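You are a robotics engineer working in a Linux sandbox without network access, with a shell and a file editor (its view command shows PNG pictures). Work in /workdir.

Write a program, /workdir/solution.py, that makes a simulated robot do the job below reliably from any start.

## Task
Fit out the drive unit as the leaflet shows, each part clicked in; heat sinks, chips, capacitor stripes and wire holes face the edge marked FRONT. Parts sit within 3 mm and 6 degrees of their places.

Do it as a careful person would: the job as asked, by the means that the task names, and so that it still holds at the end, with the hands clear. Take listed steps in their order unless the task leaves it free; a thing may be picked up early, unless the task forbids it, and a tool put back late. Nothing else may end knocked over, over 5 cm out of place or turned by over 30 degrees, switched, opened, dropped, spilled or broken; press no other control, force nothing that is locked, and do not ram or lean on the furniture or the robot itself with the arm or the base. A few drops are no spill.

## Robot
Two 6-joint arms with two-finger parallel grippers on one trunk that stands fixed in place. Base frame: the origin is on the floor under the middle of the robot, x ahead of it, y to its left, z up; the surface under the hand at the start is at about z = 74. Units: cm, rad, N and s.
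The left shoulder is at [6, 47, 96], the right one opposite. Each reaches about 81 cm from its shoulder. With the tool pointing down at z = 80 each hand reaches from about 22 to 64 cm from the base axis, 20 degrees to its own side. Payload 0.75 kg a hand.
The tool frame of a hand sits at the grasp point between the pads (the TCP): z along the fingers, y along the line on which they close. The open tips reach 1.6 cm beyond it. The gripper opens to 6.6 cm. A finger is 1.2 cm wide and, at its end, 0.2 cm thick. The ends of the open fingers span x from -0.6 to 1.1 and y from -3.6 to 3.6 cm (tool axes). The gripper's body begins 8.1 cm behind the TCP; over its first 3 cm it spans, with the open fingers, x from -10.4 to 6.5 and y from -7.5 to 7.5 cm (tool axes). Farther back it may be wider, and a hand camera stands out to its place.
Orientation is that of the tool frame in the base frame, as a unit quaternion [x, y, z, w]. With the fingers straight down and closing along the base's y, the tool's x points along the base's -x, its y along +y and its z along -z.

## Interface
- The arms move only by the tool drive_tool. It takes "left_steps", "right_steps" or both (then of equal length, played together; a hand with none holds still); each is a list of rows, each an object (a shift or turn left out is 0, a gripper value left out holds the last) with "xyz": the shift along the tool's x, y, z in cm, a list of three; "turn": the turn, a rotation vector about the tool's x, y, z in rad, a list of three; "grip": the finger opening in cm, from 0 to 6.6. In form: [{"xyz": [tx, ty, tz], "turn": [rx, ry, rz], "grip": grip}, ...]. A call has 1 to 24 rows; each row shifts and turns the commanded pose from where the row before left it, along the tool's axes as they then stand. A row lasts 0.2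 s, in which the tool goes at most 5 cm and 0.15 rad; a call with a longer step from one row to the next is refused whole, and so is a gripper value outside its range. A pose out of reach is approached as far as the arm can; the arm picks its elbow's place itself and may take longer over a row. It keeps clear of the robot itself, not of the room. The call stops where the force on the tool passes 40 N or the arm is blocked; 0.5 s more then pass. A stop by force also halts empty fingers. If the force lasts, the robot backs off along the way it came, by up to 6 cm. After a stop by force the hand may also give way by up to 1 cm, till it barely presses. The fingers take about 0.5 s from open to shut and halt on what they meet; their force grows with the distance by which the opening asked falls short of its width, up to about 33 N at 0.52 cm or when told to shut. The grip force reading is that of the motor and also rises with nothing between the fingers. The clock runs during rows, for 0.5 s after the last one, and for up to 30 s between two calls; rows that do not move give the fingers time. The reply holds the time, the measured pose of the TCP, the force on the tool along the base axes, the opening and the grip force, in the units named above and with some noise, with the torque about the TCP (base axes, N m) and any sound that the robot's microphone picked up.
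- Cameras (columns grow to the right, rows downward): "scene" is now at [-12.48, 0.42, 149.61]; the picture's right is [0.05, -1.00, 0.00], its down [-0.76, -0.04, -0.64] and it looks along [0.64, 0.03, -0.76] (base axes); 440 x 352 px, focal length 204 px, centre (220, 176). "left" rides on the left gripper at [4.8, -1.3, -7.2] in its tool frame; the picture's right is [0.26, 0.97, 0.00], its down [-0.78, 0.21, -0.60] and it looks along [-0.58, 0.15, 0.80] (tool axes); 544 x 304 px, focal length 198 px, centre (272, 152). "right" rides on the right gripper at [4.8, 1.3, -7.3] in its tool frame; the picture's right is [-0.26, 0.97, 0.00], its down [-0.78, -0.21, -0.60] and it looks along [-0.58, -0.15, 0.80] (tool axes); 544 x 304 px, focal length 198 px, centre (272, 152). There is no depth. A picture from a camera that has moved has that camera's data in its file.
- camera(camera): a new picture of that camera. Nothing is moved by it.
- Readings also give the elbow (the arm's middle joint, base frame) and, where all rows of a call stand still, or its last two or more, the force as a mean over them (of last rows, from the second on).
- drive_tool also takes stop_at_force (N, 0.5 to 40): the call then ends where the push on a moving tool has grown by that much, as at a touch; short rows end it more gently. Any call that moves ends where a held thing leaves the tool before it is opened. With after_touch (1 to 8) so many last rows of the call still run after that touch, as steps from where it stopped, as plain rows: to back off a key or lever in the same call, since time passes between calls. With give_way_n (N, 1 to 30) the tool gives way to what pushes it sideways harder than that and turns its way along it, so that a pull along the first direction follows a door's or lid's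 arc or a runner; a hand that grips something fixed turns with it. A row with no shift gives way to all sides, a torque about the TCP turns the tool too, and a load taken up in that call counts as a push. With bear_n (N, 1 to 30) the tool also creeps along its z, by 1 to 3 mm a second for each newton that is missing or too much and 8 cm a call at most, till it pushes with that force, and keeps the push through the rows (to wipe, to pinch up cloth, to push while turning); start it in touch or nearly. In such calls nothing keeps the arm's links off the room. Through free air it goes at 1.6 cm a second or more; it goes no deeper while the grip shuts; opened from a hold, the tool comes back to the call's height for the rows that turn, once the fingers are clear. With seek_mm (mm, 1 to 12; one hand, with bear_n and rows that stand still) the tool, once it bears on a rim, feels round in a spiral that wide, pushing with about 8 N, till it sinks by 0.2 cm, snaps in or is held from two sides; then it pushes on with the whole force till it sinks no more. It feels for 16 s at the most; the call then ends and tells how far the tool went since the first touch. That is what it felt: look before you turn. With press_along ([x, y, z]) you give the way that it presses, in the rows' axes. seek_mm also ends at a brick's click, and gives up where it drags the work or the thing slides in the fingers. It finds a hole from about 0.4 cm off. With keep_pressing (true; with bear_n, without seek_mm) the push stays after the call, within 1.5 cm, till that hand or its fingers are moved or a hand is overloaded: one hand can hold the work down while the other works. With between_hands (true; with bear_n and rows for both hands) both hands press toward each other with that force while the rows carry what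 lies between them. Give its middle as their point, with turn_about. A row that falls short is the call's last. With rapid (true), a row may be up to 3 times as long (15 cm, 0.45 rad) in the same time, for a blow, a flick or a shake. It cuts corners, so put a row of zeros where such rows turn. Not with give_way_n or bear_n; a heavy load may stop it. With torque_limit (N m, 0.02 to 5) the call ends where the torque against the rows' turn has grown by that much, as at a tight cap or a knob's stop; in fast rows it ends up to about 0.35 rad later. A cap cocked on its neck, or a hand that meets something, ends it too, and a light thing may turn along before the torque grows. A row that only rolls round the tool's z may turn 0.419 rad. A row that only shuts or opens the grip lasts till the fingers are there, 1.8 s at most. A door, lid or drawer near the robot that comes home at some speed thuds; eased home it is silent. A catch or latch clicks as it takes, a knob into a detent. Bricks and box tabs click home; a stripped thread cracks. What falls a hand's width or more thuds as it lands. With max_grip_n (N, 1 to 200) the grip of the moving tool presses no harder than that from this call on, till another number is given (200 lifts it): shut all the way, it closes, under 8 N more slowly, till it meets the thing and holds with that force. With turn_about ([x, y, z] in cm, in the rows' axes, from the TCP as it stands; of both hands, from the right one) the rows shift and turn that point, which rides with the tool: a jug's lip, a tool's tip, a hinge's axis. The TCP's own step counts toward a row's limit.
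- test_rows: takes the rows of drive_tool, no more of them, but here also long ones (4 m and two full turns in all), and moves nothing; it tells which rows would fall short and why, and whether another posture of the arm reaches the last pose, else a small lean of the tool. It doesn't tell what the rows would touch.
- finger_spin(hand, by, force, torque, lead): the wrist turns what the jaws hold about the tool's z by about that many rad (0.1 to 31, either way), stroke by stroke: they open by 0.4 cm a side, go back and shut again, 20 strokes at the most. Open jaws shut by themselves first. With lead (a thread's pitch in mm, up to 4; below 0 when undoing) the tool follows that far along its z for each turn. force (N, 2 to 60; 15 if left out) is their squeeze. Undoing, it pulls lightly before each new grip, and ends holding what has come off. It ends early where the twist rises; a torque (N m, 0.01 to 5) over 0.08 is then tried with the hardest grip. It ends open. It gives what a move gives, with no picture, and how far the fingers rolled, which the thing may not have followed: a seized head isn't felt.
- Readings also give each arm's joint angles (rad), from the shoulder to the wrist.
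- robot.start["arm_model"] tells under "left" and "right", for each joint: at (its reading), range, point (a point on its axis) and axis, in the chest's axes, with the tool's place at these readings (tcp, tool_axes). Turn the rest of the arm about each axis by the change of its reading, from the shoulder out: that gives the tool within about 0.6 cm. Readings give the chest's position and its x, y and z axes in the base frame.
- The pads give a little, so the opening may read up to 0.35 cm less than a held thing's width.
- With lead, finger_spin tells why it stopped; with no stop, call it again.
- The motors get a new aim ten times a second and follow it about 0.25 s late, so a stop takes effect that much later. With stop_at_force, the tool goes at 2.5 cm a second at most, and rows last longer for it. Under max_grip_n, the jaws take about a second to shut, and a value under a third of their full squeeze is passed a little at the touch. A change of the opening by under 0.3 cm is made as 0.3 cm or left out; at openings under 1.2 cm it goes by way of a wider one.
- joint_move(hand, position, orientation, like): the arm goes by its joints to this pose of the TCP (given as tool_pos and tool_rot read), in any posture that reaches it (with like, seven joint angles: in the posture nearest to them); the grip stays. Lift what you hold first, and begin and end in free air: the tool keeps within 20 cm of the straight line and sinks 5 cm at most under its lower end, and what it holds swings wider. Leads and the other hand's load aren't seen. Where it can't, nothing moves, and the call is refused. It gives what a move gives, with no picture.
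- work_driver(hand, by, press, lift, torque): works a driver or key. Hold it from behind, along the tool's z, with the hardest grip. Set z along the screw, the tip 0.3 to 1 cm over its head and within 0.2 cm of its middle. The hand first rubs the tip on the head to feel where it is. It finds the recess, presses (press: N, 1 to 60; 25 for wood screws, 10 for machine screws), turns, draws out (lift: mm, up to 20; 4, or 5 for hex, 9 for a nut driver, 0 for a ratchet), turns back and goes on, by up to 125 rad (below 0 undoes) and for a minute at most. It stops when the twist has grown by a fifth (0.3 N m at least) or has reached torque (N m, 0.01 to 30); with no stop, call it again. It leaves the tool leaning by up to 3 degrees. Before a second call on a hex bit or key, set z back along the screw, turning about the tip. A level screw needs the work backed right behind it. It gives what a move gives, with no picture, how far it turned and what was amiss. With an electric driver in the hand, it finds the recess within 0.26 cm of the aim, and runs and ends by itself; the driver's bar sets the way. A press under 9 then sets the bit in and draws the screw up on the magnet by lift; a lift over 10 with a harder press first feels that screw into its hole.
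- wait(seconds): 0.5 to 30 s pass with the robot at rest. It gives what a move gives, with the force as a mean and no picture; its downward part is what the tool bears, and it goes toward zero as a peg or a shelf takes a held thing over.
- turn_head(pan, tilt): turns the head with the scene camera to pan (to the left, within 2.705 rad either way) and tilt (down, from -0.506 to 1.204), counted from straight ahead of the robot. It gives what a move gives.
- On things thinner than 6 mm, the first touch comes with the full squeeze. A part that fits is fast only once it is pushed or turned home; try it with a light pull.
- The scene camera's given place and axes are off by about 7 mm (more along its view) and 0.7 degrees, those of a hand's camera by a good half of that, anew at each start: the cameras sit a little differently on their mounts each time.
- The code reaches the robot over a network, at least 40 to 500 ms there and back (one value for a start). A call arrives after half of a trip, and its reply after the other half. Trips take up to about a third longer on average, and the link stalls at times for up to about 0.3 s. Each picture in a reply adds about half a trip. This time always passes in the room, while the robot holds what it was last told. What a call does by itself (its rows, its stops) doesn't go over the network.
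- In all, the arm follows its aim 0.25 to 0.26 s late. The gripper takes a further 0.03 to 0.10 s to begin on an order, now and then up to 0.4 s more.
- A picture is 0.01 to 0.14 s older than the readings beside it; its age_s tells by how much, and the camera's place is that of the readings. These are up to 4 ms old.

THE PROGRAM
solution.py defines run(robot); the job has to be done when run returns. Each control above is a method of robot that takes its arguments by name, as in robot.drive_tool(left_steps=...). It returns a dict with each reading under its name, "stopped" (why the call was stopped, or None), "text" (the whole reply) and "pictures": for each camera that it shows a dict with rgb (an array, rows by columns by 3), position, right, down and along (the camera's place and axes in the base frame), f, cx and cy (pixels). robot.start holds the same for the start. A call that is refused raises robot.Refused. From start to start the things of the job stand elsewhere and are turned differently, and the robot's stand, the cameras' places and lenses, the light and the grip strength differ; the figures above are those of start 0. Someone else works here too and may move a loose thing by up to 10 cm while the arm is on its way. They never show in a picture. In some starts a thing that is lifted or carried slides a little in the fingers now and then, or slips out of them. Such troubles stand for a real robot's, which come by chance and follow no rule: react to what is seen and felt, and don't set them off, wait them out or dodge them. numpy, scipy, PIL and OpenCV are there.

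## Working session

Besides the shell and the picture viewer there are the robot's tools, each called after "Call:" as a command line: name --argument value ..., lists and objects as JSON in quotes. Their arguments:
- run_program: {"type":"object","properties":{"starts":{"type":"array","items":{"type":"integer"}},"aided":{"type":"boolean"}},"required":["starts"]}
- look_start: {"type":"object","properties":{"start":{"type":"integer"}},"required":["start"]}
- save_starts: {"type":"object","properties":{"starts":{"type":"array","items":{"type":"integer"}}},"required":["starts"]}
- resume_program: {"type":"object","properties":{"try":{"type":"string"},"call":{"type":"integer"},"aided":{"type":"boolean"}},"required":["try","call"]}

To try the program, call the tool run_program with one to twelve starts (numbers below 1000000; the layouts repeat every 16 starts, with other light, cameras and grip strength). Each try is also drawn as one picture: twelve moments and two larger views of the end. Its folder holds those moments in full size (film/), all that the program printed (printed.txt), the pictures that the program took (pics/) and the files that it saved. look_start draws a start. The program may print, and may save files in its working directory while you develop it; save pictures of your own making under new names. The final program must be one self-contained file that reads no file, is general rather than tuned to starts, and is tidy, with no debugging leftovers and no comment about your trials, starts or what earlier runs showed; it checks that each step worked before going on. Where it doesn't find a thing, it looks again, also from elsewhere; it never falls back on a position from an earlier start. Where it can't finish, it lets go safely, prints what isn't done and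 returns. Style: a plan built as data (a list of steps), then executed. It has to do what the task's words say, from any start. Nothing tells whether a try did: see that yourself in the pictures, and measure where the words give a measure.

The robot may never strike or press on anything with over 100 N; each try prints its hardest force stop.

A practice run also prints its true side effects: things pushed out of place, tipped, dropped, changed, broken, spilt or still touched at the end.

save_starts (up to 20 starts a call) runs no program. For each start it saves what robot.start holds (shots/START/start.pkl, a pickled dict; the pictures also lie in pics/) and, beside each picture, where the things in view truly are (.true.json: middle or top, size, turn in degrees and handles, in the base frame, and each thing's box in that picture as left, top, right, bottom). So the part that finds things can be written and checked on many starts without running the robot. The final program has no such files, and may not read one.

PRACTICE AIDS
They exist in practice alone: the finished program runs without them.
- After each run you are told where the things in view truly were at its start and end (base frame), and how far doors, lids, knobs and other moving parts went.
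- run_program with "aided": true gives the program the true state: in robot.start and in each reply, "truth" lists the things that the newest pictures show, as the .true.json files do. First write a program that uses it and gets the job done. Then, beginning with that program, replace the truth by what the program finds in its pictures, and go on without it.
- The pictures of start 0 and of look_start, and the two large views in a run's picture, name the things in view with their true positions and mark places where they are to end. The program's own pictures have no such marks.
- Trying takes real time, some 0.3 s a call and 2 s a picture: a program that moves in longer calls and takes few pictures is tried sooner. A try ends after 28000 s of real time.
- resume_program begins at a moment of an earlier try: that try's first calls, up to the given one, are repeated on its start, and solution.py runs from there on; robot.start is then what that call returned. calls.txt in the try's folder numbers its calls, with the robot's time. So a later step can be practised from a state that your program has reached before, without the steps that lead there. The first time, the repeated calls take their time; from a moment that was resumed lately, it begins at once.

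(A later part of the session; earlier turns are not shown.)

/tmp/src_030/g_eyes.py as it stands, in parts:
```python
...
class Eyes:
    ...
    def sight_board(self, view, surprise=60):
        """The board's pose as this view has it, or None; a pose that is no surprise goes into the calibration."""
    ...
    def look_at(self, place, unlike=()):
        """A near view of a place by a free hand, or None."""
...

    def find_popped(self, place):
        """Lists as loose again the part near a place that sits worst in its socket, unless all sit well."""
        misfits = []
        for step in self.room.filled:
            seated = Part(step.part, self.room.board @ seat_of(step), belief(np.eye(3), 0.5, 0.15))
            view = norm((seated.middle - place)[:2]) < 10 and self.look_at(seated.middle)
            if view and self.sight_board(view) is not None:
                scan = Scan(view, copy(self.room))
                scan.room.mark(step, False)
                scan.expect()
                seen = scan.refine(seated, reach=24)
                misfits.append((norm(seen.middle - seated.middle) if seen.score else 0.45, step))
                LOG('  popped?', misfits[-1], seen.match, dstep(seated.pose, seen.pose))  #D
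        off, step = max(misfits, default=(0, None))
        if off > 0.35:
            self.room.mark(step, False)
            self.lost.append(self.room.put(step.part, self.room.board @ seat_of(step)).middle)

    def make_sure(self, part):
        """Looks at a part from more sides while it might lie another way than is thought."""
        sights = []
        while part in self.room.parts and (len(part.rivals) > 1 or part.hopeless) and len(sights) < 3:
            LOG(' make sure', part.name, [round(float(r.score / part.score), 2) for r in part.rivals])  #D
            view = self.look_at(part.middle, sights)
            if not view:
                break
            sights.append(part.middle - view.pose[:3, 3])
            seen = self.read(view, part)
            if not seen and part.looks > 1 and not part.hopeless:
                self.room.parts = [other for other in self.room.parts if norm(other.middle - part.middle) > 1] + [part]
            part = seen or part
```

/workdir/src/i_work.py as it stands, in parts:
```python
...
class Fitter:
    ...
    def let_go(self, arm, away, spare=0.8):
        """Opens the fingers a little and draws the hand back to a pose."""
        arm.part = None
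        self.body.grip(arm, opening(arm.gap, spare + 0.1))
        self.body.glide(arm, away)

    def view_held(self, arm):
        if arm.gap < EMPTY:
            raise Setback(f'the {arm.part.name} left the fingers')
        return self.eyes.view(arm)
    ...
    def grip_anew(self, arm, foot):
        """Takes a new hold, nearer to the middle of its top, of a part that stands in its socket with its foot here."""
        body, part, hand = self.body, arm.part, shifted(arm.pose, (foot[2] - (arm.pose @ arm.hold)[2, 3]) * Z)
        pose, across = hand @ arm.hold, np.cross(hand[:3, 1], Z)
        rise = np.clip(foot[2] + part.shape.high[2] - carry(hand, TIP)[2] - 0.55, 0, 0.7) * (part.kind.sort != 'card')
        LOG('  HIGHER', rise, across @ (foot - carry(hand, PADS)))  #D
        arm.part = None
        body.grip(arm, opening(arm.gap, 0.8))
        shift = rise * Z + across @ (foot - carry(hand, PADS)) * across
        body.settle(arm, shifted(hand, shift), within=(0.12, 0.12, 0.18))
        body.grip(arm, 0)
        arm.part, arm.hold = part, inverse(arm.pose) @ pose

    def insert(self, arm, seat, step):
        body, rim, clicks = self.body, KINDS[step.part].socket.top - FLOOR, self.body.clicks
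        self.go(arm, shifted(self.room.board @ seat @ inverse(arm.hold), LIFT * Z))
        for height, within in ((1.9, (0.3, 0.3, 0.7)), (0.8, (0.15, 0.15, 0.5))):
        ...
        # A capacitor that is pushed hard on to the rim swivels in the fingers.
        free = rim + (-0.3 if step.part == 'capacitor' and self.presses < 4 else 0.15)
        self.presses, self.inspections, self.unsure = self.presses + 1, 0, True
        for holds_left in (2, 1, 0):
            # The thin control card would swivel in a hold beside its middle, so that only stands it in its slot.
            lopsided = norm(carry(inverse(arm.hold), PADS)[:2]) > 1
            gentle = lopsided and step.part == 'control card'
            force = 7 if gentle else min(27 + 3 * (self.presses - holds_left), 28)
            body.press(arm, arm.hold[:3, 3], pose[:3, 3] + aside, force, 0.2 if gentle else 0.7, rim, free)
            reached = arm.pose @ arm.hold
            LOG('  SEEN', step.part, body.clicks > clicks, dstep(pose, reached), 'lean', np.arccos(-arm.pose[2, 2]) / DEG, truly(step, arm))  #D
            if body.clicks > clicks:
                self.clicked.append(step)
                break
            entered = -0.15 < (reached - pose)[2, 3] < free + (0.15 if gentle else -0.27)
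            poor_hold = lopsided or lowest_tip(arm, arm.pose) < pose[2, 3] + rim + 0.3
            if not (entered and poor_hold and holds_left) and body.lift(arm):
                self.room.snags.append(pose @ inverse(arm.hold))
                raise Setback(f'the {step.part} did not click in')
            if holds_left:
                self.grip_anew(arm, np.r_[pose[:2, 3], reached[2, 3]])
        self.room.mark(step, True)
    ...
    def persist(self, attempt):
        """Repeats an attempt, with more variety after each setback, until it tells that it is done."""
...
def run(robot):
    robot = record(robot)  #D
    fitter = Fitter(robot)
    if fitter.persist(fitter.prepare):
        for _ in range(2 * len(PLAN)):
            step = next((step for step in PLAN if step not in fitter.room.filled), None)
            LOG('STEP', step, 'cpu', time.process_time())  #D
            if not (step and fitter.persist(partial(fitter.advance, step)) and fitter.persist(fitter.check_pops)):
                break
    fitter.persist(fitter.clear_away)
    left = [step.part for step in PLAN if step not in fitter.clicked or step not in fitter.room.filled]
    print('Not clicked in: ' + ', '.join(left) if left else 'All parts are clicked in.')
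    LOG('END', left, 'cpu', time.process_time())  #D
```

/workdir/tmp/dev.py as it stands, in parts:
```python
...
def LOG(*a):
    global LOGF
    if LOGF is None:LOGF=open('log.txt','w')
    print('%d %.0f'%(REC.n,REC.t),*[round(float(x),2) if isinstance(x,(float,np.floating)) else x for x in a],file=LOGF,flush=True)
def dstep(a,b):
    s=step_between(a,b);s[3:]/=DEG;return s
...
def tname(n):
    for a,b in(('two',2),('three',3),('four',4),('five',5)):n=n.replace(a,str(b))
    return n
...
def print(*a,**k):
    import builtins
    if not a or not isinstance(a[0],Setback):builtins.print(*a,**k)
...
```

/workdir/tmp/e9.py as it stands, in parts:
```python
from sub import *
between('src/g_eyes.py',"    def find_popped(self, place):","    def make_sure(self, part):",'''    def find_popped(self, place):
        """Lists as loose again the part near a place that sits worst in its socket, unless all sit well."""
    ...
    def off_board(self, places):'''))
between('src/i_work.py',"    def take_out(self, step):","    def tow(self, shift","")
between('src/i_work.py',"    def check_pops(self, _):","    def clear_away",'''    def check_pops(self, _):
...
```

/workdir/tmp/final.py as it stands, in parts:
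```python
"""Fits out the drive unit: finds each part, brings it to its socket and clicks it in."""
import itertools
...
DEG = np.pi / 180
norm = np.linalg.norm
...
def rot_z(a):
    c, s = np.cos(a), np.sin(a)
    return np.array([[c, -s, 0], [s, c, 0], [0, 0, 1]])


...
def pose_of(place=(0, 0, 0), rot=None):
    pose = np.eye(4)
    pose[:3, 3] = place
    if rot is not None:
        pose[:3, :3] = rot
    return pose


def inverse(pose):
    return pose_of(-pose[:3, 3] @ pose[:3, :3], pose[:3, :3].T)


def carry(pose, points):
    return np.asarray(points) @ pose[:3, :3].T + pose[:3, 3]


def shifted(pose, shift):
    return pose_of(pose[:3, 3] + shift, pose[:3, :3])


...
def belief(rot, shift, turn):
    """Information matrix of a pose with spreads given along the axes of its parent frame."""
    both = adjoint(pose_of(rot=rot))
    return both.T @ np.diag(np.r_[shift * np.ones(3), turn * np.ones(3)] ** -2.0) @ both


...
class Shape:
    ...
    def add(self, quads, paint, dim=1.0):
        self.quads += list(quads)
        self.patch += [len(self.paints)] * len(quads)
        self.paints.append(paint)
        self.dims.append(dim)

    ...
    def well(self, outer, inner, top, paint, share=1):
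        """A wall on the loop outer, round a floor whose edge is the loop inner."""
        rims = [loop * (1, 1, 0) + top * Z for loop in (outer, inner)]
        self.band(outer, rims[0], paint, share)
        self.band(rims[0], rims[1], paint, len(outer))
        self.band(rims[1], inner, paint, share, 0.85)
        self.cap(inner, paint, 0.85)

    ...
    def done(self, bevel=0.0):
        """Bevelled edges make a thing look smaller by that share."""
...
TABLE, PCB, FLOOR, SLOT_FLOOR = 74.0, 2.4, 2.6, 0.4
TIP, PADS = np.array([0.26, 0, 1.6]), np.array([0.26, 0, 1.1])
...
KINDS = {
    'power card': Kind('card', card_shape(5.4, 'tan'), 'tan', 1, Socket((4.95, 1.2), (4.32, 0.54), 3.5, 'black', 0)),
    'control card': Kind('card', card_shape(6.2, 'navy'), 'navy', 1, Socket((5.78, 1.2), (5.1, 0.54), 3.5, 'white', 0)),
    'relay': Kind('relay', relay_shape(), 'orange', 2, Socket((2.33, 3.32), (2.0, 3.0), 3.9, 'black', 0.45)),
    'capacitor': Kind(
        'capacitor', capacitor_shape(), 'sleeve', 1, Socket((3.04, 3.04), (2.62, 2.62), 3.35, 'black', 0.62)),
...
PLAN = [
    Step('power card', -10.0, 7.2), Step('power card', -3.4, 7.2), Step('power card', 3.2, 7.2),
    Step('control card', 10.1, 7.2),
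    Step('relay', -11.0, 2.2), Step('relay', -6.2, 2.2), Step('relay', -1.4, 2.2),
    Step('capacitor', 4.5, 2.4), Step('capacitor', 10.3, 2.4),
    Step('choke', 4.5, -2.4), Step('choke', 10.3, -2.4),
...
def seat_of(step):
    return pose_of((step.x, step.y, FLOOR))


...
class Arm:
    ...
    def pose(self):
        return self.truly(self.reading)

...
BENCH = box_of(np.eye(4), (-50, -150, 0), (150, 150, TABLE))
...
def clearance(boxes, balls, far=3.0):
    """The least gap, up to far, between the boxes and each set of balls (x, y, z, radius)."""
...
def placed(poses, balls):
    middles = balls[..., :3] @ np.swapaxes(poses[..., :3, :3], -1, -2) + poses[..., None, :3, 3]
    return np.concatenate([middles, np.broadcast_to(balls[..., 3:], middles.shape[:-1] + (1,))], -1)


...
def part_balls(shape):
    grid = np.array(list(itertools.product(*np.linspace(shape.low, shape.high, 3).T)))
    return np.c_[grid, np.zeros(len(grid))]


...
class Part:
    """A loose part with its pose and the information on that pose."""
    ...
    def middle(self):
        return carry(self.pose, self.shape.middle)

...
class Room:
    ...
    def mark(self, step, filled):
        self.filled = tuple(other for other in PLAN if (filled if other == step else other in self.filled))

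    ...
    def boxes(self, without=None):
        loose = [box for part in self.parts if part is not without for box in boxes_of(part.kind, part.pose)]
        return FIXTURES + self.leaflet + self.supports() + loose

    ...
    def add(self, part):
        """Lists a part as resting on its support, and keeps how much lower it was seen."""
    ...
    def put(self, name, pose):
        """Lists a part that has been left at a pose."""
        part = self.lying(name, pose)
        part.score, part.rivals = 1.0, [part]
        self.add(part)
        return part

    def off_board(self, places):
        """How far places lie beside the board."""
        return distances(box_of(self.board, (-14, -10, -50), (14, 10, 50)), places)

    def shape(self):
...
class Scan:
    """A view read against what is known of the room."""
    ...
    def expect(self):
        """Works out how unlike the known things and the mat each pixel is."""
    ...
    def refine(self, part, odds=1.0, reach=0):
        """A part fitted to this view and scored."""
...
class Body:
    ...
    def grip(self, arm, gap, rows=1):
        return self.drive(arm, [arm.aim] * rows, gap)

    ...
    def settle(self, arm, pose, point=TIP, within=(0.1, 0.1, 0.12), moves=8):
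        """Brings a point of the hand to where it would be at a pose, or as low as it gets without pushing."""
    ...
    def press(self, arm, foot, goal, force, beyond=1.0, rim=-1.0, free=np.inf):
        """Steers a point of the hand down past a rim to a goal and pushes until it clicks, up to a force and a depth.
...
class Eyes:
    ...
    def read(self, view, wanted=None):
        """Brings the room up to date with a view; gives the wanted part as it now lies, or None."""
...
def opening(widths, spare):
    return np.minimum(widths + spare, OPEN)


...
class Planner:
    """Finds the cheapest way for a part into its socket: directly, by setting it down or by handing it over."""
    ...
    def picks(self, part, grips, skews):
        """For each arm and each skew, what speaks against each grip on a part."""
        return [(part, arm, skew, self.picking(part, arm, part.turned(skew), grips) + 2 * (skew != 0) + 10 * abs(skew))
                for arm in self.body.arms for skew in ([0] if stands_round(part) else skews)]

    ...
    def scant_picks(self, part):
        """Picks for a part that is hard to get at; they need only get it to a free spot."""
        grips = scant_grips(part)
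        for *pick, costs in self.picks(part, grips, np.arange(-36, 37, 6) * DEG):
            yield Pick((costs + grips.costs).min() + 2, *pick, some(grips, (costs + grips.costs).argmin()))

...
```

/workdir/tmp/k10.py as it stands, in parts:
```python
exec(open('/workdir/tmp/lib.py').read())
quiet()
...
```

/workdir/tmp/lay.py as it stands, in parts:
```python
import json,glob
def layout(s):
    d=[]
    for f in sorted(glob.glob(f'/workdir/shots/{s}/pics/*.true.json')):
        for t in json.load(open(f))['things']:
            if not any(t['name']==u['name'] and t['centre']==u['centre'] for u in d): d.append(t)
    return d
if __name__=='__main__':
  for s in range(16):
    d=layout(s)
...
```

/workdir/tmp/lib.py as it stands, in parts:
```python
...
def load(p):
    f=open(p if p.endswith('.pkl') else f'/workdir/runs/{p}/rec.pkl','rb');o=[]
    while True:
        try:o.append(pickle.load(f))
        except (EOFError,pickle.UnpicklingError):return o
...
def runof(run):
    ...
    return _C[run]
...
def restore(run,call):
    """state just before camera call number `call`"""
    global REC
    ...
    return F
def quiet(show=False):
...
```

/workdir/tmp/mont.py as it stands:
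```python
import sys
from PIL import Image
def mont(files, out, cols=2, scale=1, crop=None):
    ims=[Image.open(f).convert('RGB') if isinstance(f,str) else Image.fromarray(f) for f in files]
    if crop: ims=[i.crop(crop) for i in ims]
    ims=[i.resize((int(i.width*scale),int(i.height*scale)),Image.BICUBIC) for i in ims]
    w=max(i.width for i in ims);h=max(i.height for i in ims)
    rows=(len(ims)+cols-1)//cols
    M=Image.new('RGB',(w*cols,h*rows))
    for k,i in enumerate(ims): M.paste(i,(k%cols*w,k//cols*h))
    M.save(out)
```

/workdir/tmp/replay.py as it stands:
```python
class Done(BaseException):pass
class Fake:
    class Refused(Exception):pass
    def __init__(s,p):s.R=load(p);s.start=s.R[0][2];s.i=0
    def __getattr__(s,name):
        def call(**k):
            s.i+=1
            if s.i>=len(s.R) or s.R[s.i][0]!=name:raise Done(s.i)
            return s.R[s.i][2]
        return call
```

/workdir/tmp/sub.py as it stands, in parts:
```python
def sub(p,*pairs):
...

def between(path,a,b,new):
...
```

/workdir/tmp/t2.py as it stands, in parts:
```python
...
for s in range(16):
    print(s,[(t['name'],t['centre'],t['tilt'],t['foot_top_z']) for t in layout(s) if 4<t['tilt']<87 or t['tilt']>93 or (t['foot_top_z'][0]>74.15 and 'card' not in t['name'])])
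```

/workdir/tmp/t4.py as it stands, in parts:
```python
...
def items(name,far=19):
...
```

```bash
cd /workdir && cat > tmp/m1.py <<'EOF'
# Monte Carlo: a part is moved just before its pick; is there still a grip?
exec(open('/workdir/tmp/lib.py').read())
quiet();rng=np.random.default_rng(int(sys.argv[1]));out=[];N=0
for r in (sorted(glob.glob('/workdir/runs/029_*'))+[f'/workdir/runs/027_start{s}' for s in (76,77,78,79)])[int(sys.argv[1])::2]:
    run=os.path.basename(r);fake,S=runof(run);done=set()
    for n in sorted(S):
        k=len(S[n][2]['filled'][1])
        if k in done or k<4 or k>=18:continue
        F=restore(run,n+1);step=PLAN[k];ps=[p for p in F.room.parts if p.name==step.part]
        if not ps:continue
        done.add(k);p=ps[rng.integers(len(ps))];old=p.pose;others=[b for b in F.room.boxes(p) if b is not BENCH]
        for a in np.arange(8)*np.pi/4+rng.random():
            p.pose=shifted(old,rot_z(a)@X*rng.uniform(7,10));c=carry(p.pose,p.shape.corners);p.pose=shifted(p.pose,(TABLE-c[:,2].min())*Z)
            if clearance(others,placed(p.pose,part_balls(p.shape)))<.7:continue
            N+=1;pl=Planner(F.body,step)
            if min(c.min() for *_,c in pl.picks(p,pl.grips,(0,)))<np.inf:continue
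            pl.trim=1.4
            if min(x.cost for x in pl.scant_picks(p))<np.inf:continue
            d=min(norm((p.middle-x.shoulder)[:2]) for x in F.body.arms)
            print(run[-3:],step.part[:10],p.middle[:2].round(1),'reach %.1f'%d,'board %.1f'%F.room.off_board(p.middle),flush=True);out.append((run,n+1,k,F.room.parts.index(p),p.pose,d))
        p.pose=old
print(N,len(out));pickle.dump(out,open(f'/tmp/hard{sys.argv[1]}.pkl','wb'))
EOF
(timeout 570 python3 tmp/m1.py 0 > /tmp/m0.txt 2>&1 & timeout 570 python3 tmp/m1.py 1 > /tmp/m1.txt 2>&1; wait); cat /tmp/m0.txt /tmp/m1.txt | tr '\n' ';'
```

```text
114 relay [80.9 35.7] reach 75.7 board 34.7;114 relay [77.6 21. ] reach 76.2 board 22.3;114 relay [84.2 23.5] reach 81.7 board 29.2;114 relay [83.3 30.3] reach 79.0 board 32.5;114 relay [81.8 35.1] reach 76.8 board 34.9;114 relay [76.6 20.1] reach 75.5 board 21.0;114 relay [82.  23.8] reach 79.4 board 27.5;114 relay [85.3 29.4] reach 81.3 board 33.5;116 3-way term [ 79.8 -31.8] reach 75.3 board 24.2;118 choke [ 81.  -33.1] reach 76.3 board 30.1;118 choke [ 79.8 -32.2] reach 75.2 board 28.7;118 red fuse [81.3 25.9] reach 78.2 board 26.2;118 red fuse [78.  19.9] reach 76.9 board 20.4;122 3-way term [68.  -5.5] reach 74.6 board 14.1;t78 choke [64.  -7.4] reach 70.2 board 4.3;584 15;115 yellow fus [82.1 25.3] reach 79.1 board 27.2;115 yellow fus [83.2 32. ] reach 78.7 board 32.1;556 2;
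```

```bash
cd /workdir && ls runs/030_start124/pics | tail -6; python3 -c "
import cv2,glob
print(cv2.imread(sorted(glob.glob('/workdir/runs/030_start124/film/*'))[-1]).shape)"; cat > tmp/ends.py <<'EOF'
# montage of the last hand picture and the last film frame of each try
import sys,glob,cv2,numpy as np
T=[]
for d in sorted(glob.glob(f'/workdir/runs/{sys.argv[1]}_start*')):
    if len(sys.argv)>2 and d.split('start')[1] not in sys.argv[2].split(','):continue
    a=cv2.imread(sorted((f for f in glob.glob(d+'/pics/*.png') if 'scene' not in f),key=lambda f:int(f.split('/')[-1].split('_')[0]))[-1])
    a=(255*(a/255.)**.75).astype('uint8');cv2.putText(a,d.split('start')[1],(4,18),0,.6,(0,255,255),2);T.append(a)
while len(T)%3:T.append(T[0]*0)
cv2.imwrite('/workdir/tmp/a.png',np.vstack([np.hstack(T[i:i+3]) for i in range(0,len(T),3)]))
EOF
python3 tmp/ends.py 030
```

```text
962_right.json
962_right.png
964_right.json
964_right.png
989_left.json
989_left.png
(400, 640, 3)
```

View /workdir/tmp/a.png

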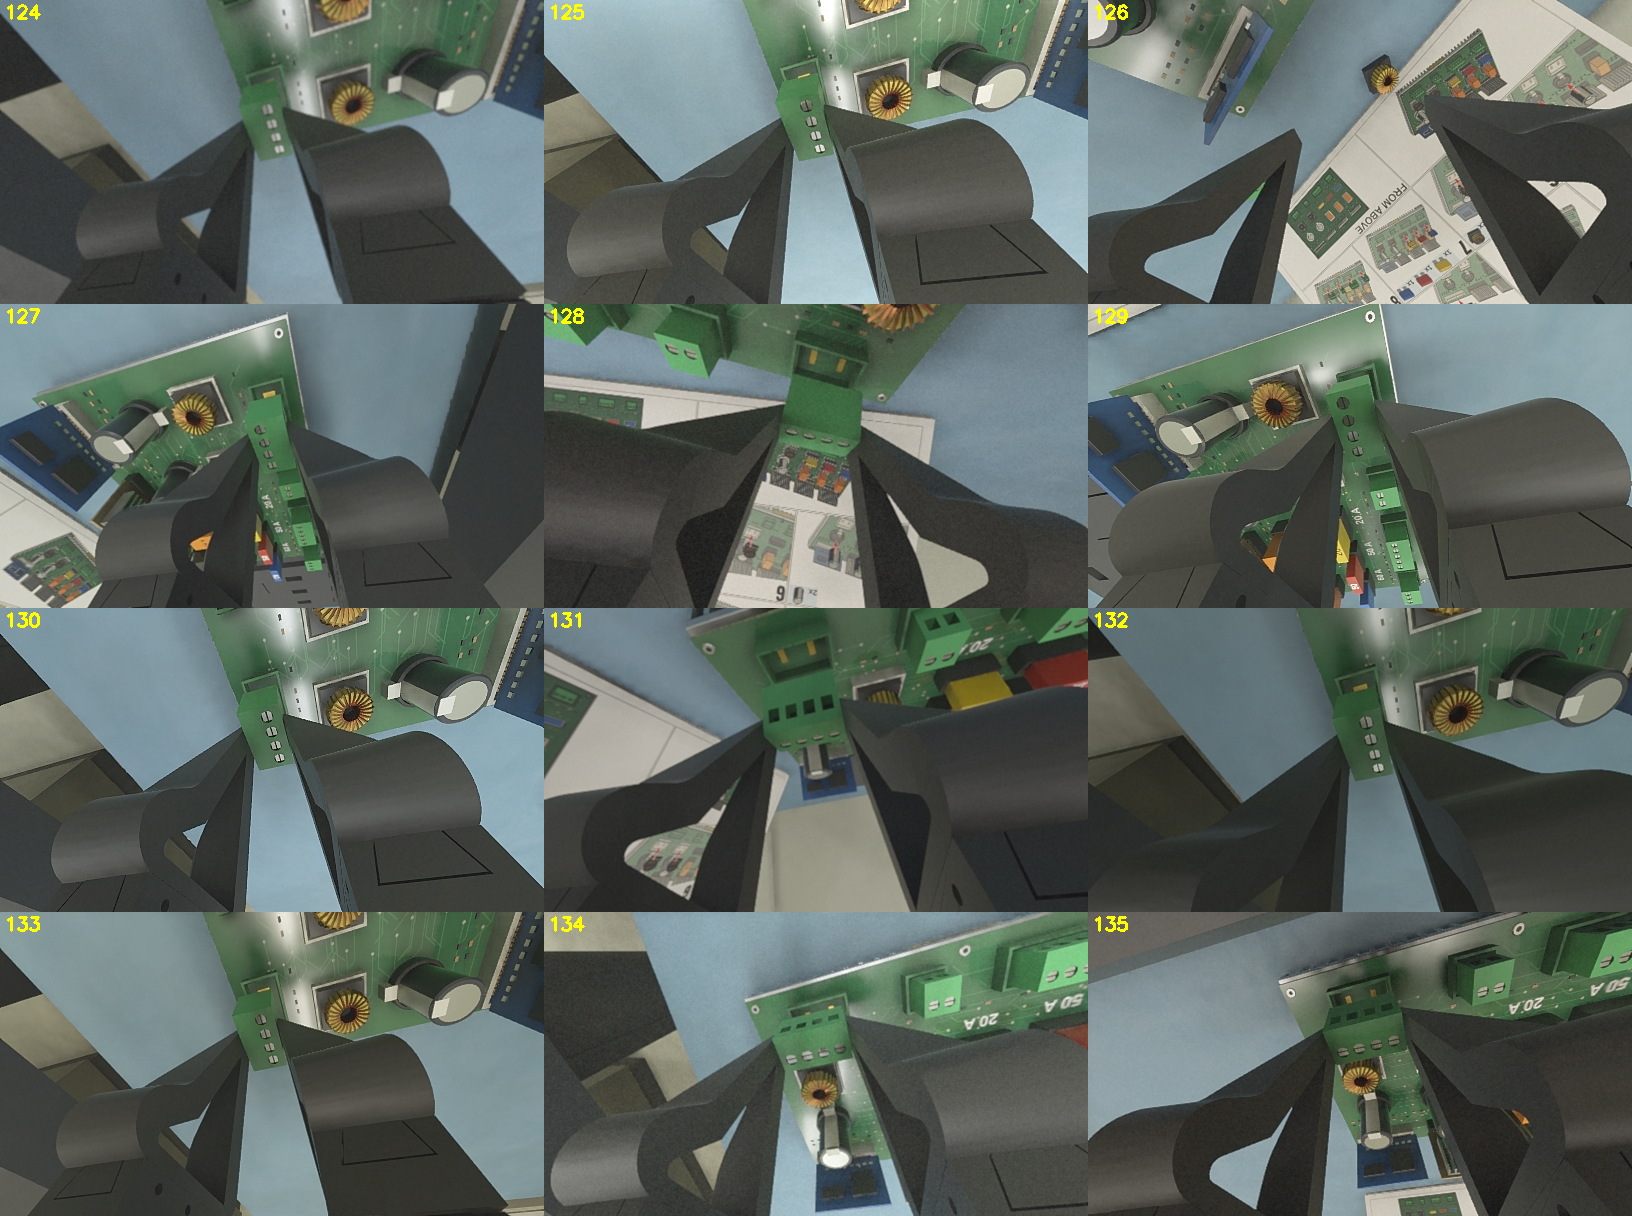

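```bash
cd /workdir && cat > tmp/ck2.py <<'EOF'
# last true pose of each seated part in aided records, with full yaw
exec(open('/workdir/tmp/lib.py').read())
for r in sorted(sum((glob.glob(f'/workdir/runs/{a}_*') for a in sys.argv[1].split(',')),[])):
    last={};b=None
    for name,k,rep in load(r+'/rec.pkl'):
        T=rep.get('truth',[]);b=next((t for t in T if t['name']=='drive unit'),b)
        for t in T if b else []:
            p=carry(inverse(pose_of((*b['centre'][:2],74),rot_z(b['yaw']*DEG))),t['centre'])
            for s in PLAN:
                if tname(t['name'])==s.part and norm(p[:2]-(s.x,s.y))<1.5:
                    m=360/KINDS[s.part].turns;last[s]=(round(t['foot_top_z'][0],1),(t['yaw']-b['yaw']+m/2)%m-m/2,t['tilt'])
    print(r[-12:].replace('_start',':'),len(last),[(s.part,v) for s,v in last.items() if v[0]>76.85 or abs(v[1])>4 or v[2]>4],end='; ',flush=True)
EOF
timeout 570 python3 tmp/ck2.py 022,027,029
```

```text
/022:64 16 []; /022:65 15 []; /022:66 15 []; /022:67 9 [('control card', (76.6, 0.0, 6)), ('capacitor', (83.9, -2.0, 3))]; /022:68 15 []; /022:69 16 []; /022:70 15 []; /022:71 15 []; /022:72 15 []; /022:73 15 []; /022:74 15 []; /022:75 16 []; /027:76 15 []; /027:77 15 []; /027:78 16 []; /027:79 16 []; /027:80 16 []; /027:81 16 []; /027:82 16 []; /027:83 15 []; /027:84 10 []; /027:85 15 []; /027:86 17 []; /027:89 16 []; 029:112 16 []; 029:113 15 []; 029:114 16 []; 029:115 15 []; 029:116 15 []; 029:117 15 []; 029:118 16 [('5-way terminal block', (82.5, -1.0, 2))]; 029:119 15 []; 029:120 15 []; 029:121 16 [('5-way terminal block', (80.7, -2.0, 2))]; 029:122 18 [('4-way terminal block', (83.5, 0.0, 1))]; 029:123 15 []; 
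```

```bash
cd /workdir && cat > tmp/pm.py <<'EOF'
# montage of a try's pictures between two picture numbers: run from to [cols scale step]
import sys,glob,cv2,numpy as np
a,b=int(sys.argv[2]),int(sys.argv[3]);C=int(sys.argv[4]) if len(sys.argv)>4 else 6;S=float(sys.argv[5]) if len(sys.argv)>5 else .5;K=int(sys.argv[6]) if len(sys.argv)>6 else 1
num=lambda f:int(f.split('/')[-1].split('_')[0]);T=[]
for f in sorted((f for f in glob.glob(f'/workdir/runs/{sys.argv[1]}/pics/*.png') if a<=num(f)<=b),key=num)[::K]:
    im=cv2.resize(cv2.imread(f),(int(544*S),int(304*S)),interpolation=cv2.INTER_AREA);im=(255*(im/255.)**.7).astype('uint8');cv2.putText(im,f.split('/')[-1][:-4],(2,12),0,.42,(0,255,255),1);T.append(im)
print(len(T))
while len(T)%C:T.append(T[0]*0)
cv2.imwrite('/workdir/tmp/a.png',np.vstack([np.hstack(T[i:i+C]) for i in range(0,len(T),C)]))
EOF
python3 tmp/pm.py 030_start124 40 260 7 .42; ls runs/030_start124/pics | grep png | sort -n | head -170 | tr '\n' ' ' | sed 's/.png//g;s/eft//g;s/ight//g'
```

```text
50
000_l 000_r 000_scene 004_scene 005_l 008_l 010_l 013_l 016_scene 017_r 020_r 022_r 025_r 028_scene 030_l 033_l 035_l 038_l 040_l 043_l 046_r 048_r 051_r 053_r 056_r 058_r 061_r 063_r 066_r 070_l 077_l 080_l 082_l 085_l 087_l 109_l 121_l 123_l 126_l 153_l 165_l 167_l 171_l 206_l 208_l 210_r 214_scene 216_l 218_r 220_r 222_r 225_l 227_r 229_r 231_r 233_r 236_l 238_l 240_r 242_r 244_l 246_l 250_r 252_r 254_r 256_r 258_r 260_r 263_r 265_l 267_l 269_l 271_l 273_l 275_l 278_l 280_l 282_l 284_l 286_l 290_l 292_l 295_r 298_l 302_r 304_l 308_l 312_r 314_l 317_r 319_r 321_r 323_r 326_r 328_r 330_r 332_r 334_r 336_r 338_r 341_r 344_r 346_r 348_scene 350_l 352_r 356_r 375_r 377_r 381_r 383_scene 385_r 387_r 389_l 391_l 393_l 395_l 397_r 399_r 402_r 404_r 406_r 408_r 410_r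 412_r 414_r 416_r 418_l 420_l 422_r 425_r 427_r 431_r 438_r 440_r 443_r 464_r 466_r 470_r 481_r 483_r 485_r 510_r 512_r 515_l 517_l 519_l 522_l 528_l 530_l 533_r 535_r 542_r 546_r 548_r 575_r 577_r 580_r 582_r 602_r 604_r 607_r 609_r 627_l 634_l 637_l 640_l 642_l 644_l 647_l 
```

View /workdir/tmp/a.png

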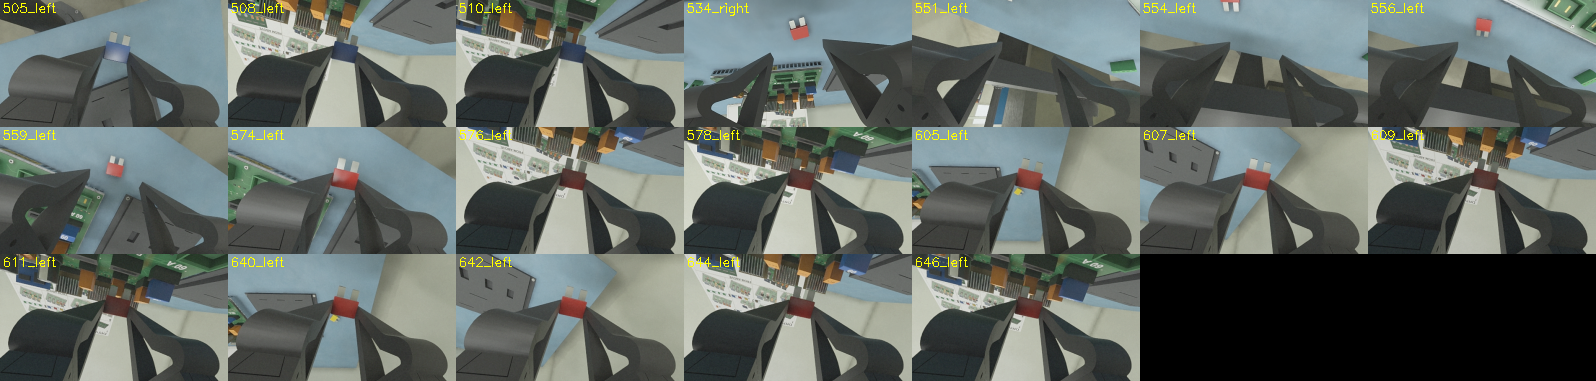

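```bash
cd /workdir; for s in 130 134; do ls runs/030_start$s/pics | grep png | sort -n | tr '\n' ' ' | sed 's/.png//g;s/_left/l/g;s/_right/r/g;s/_scene/S/g' | cut -c150-; echo; done; python3 tmp/pm.py 030_start130 505 665 7 .42
```

```text
 080l 082l 104l 112l 115l 117l 135l 146l 150l 152r 154r 162r 164r 167r 188l 194l 197l 200r 202r 209r 213r 215r 242l 249l 253l 255l 280l 283l 285l 287l 295l 297l 299l 326l 330l 337l 339l 341l 363r 371r 373r 375r 394r 404r 406r 409r 425r 434r 437r 439r 458r 468r 471r 473r 491l 505l 508l 510l 534r 551l 554l 556l 559l 574l 576l 578l 605l 607l 609l 611l 640l 642l 644l 646l 671l 673l 676l 678l 707l 720l 723l 725l 748r 750r 753r 755r 765r 767r 769r 787r 797r 799r 801r 819r 828r 830r 832r 851r 857r 860r 862r 

 096l 100r 102r 109r 111r 114r 138l 145l 148l 150r 152r 159r 163r 165r 189l 198l 202l 204l 234l 236l 239l 253r 256l 271l 274l 276l 280l 282l 284l 286l 294l 296l 298r 300r 306r 309r 312r 333l 341l 343l 345l 381l 387l 391l 403r 411r 414r 416r 439r 456r 461l 471l 473l 475l 495l 501l 504l 518r 526r 528r 530r 549r 557r 559r 561r 582r 592r 594r 596r 618r 624r 626r 628r 644r 652r 654r 656r 676l 687l 689l 699l 712l 715l 717l 741l 757l 759l 761r 763r 770r 773r 775r 778r 780r 782r 784r 803l 818l 821l 823l 846r 852r 854r 868l 875l 877l 879l 898r 906r 909r 922l 929l 931l 933l 953r 959r 961r 974l 985l 988l 990l 1010r 1020r 1022r 1024r 

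19
```

View /workdir/tmp/a.png

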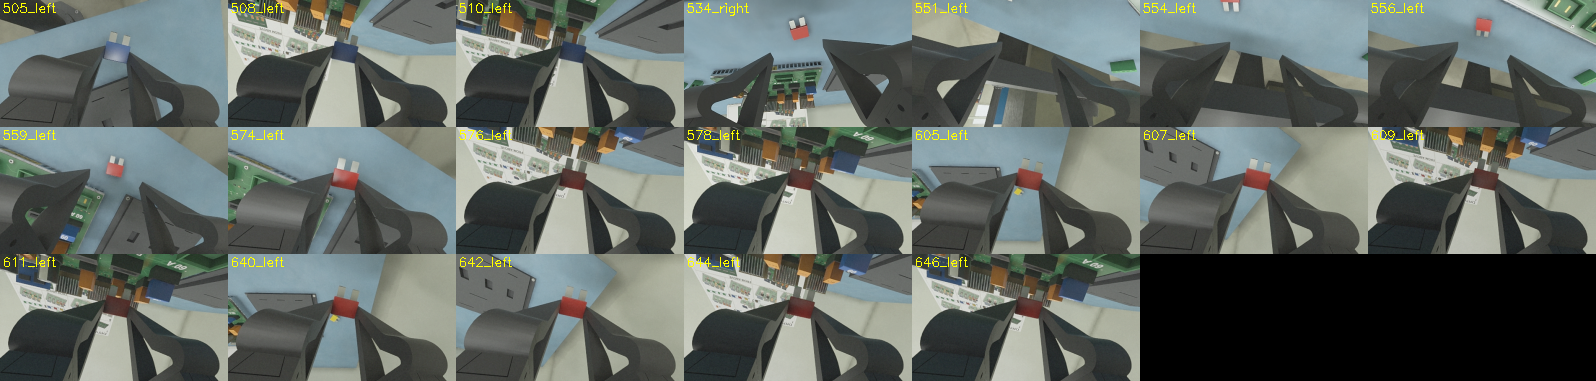

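```bash
cd /workdir && PYTHONPATH=tmp python3 - <<'EOF'
from sub import *
sub('src/i_work.py',
("""        arm.part = None
        body.grip(arm, opening(arm.gap, 0.8))
        shift = rise * Z + across @ (foot - carry(hand, PADS)) * across
        body.settle(arm, shifted(hand, shift), within=(0.12, 0.12, 0.18))
        body.grip(arm, 0)
        arm.part, arm.hold = part, inverse(arm.pose) @ pose
""","""        shift = rise * Z + across @ (foot - carry(hand, PADS)) * across
        arm.part = None
        with suppress(Setback):
            body.grip(arm, opening(arm.gap, 0.8))
            body.settle(arm, shifted(hand, shift), within=(0.12, 0.12, 0.18))
        arm.part, arm.hold = part, inverse(arm.pose) @ pose
        body.grip(arm, 0)
"""),
("""            body.press(arm, arm.hold[:3, 3], pose[:3, 3] + aside, force, 0.2 if gentle else 0.7, rim, free)
""","""            try:
                body.press(arm, arm.hold[:3, 3], pose[:3, 3] + aside, force, 0.2 if gentle else 0.7, rim, free)
            except Setback:
                if body.clicks == clicks:
                    raise
"""),
("""    fitter.persist(fitter.clear_away)
""","""    fitter.persist(lambda _: [fitter.eyes.look_over(step) for step in fitter.room.filled] or True)  #D
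    fitter.persist(fitter.clear_away)
"""))
between('src/g_eyes.py',"    def find_popped(self, place):","    def make_sure(",'''    def look_over(self, step):
        """How far from its place a near view shows a fitted part; None if it is not made out."""
        view = self.look_at(carry(self.room.board @ seat_of(step), KINDS[step.part].shape.middle))
        if not view or self.sight_board(view) is None:
            return 0.0
        seated = Part(step.part, self.room.board @ seat_of(step), belief(np.eye(3), 0.5, 0.15))
        scan = Scan(view, copy(self.room))
        scan.room.mark(step, False)
        scan.expect()
        seen = scan.refine(seated, reach=24)
        LOG('  LOOKED', step.part, bool(seen.score), seen.match, seen.gain, dstep(seated.pose, seen.pose), norm(seen.middle - seated.middle))  #D
        return norm(seen.middle - seated.middle) if seen.score else 0.45

    def find_popped(self, place):
        """Lists as loose again the part near a place that sits worst in its socket, unless all sit well."""
        near = [step for step in self.room.filled if norm(((self.room.board @ seat_of(step))[:3, 3] - place)[:2]) < 10]
        off, step = max(((self.look_over(step), step) for step in near), default=(0, None))
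        if off > 0.35:
            self.room.mark(step, False)
            self.lost.append(self.room.put(step.part, self.room.board @ seat_of(step)).middle)

''')
EOF
sh tmp/mk.sh; rm -rf /tmp/src_031; cp -r src /tmp/src_031; du -sh runs
```

```text
15G	runs
```

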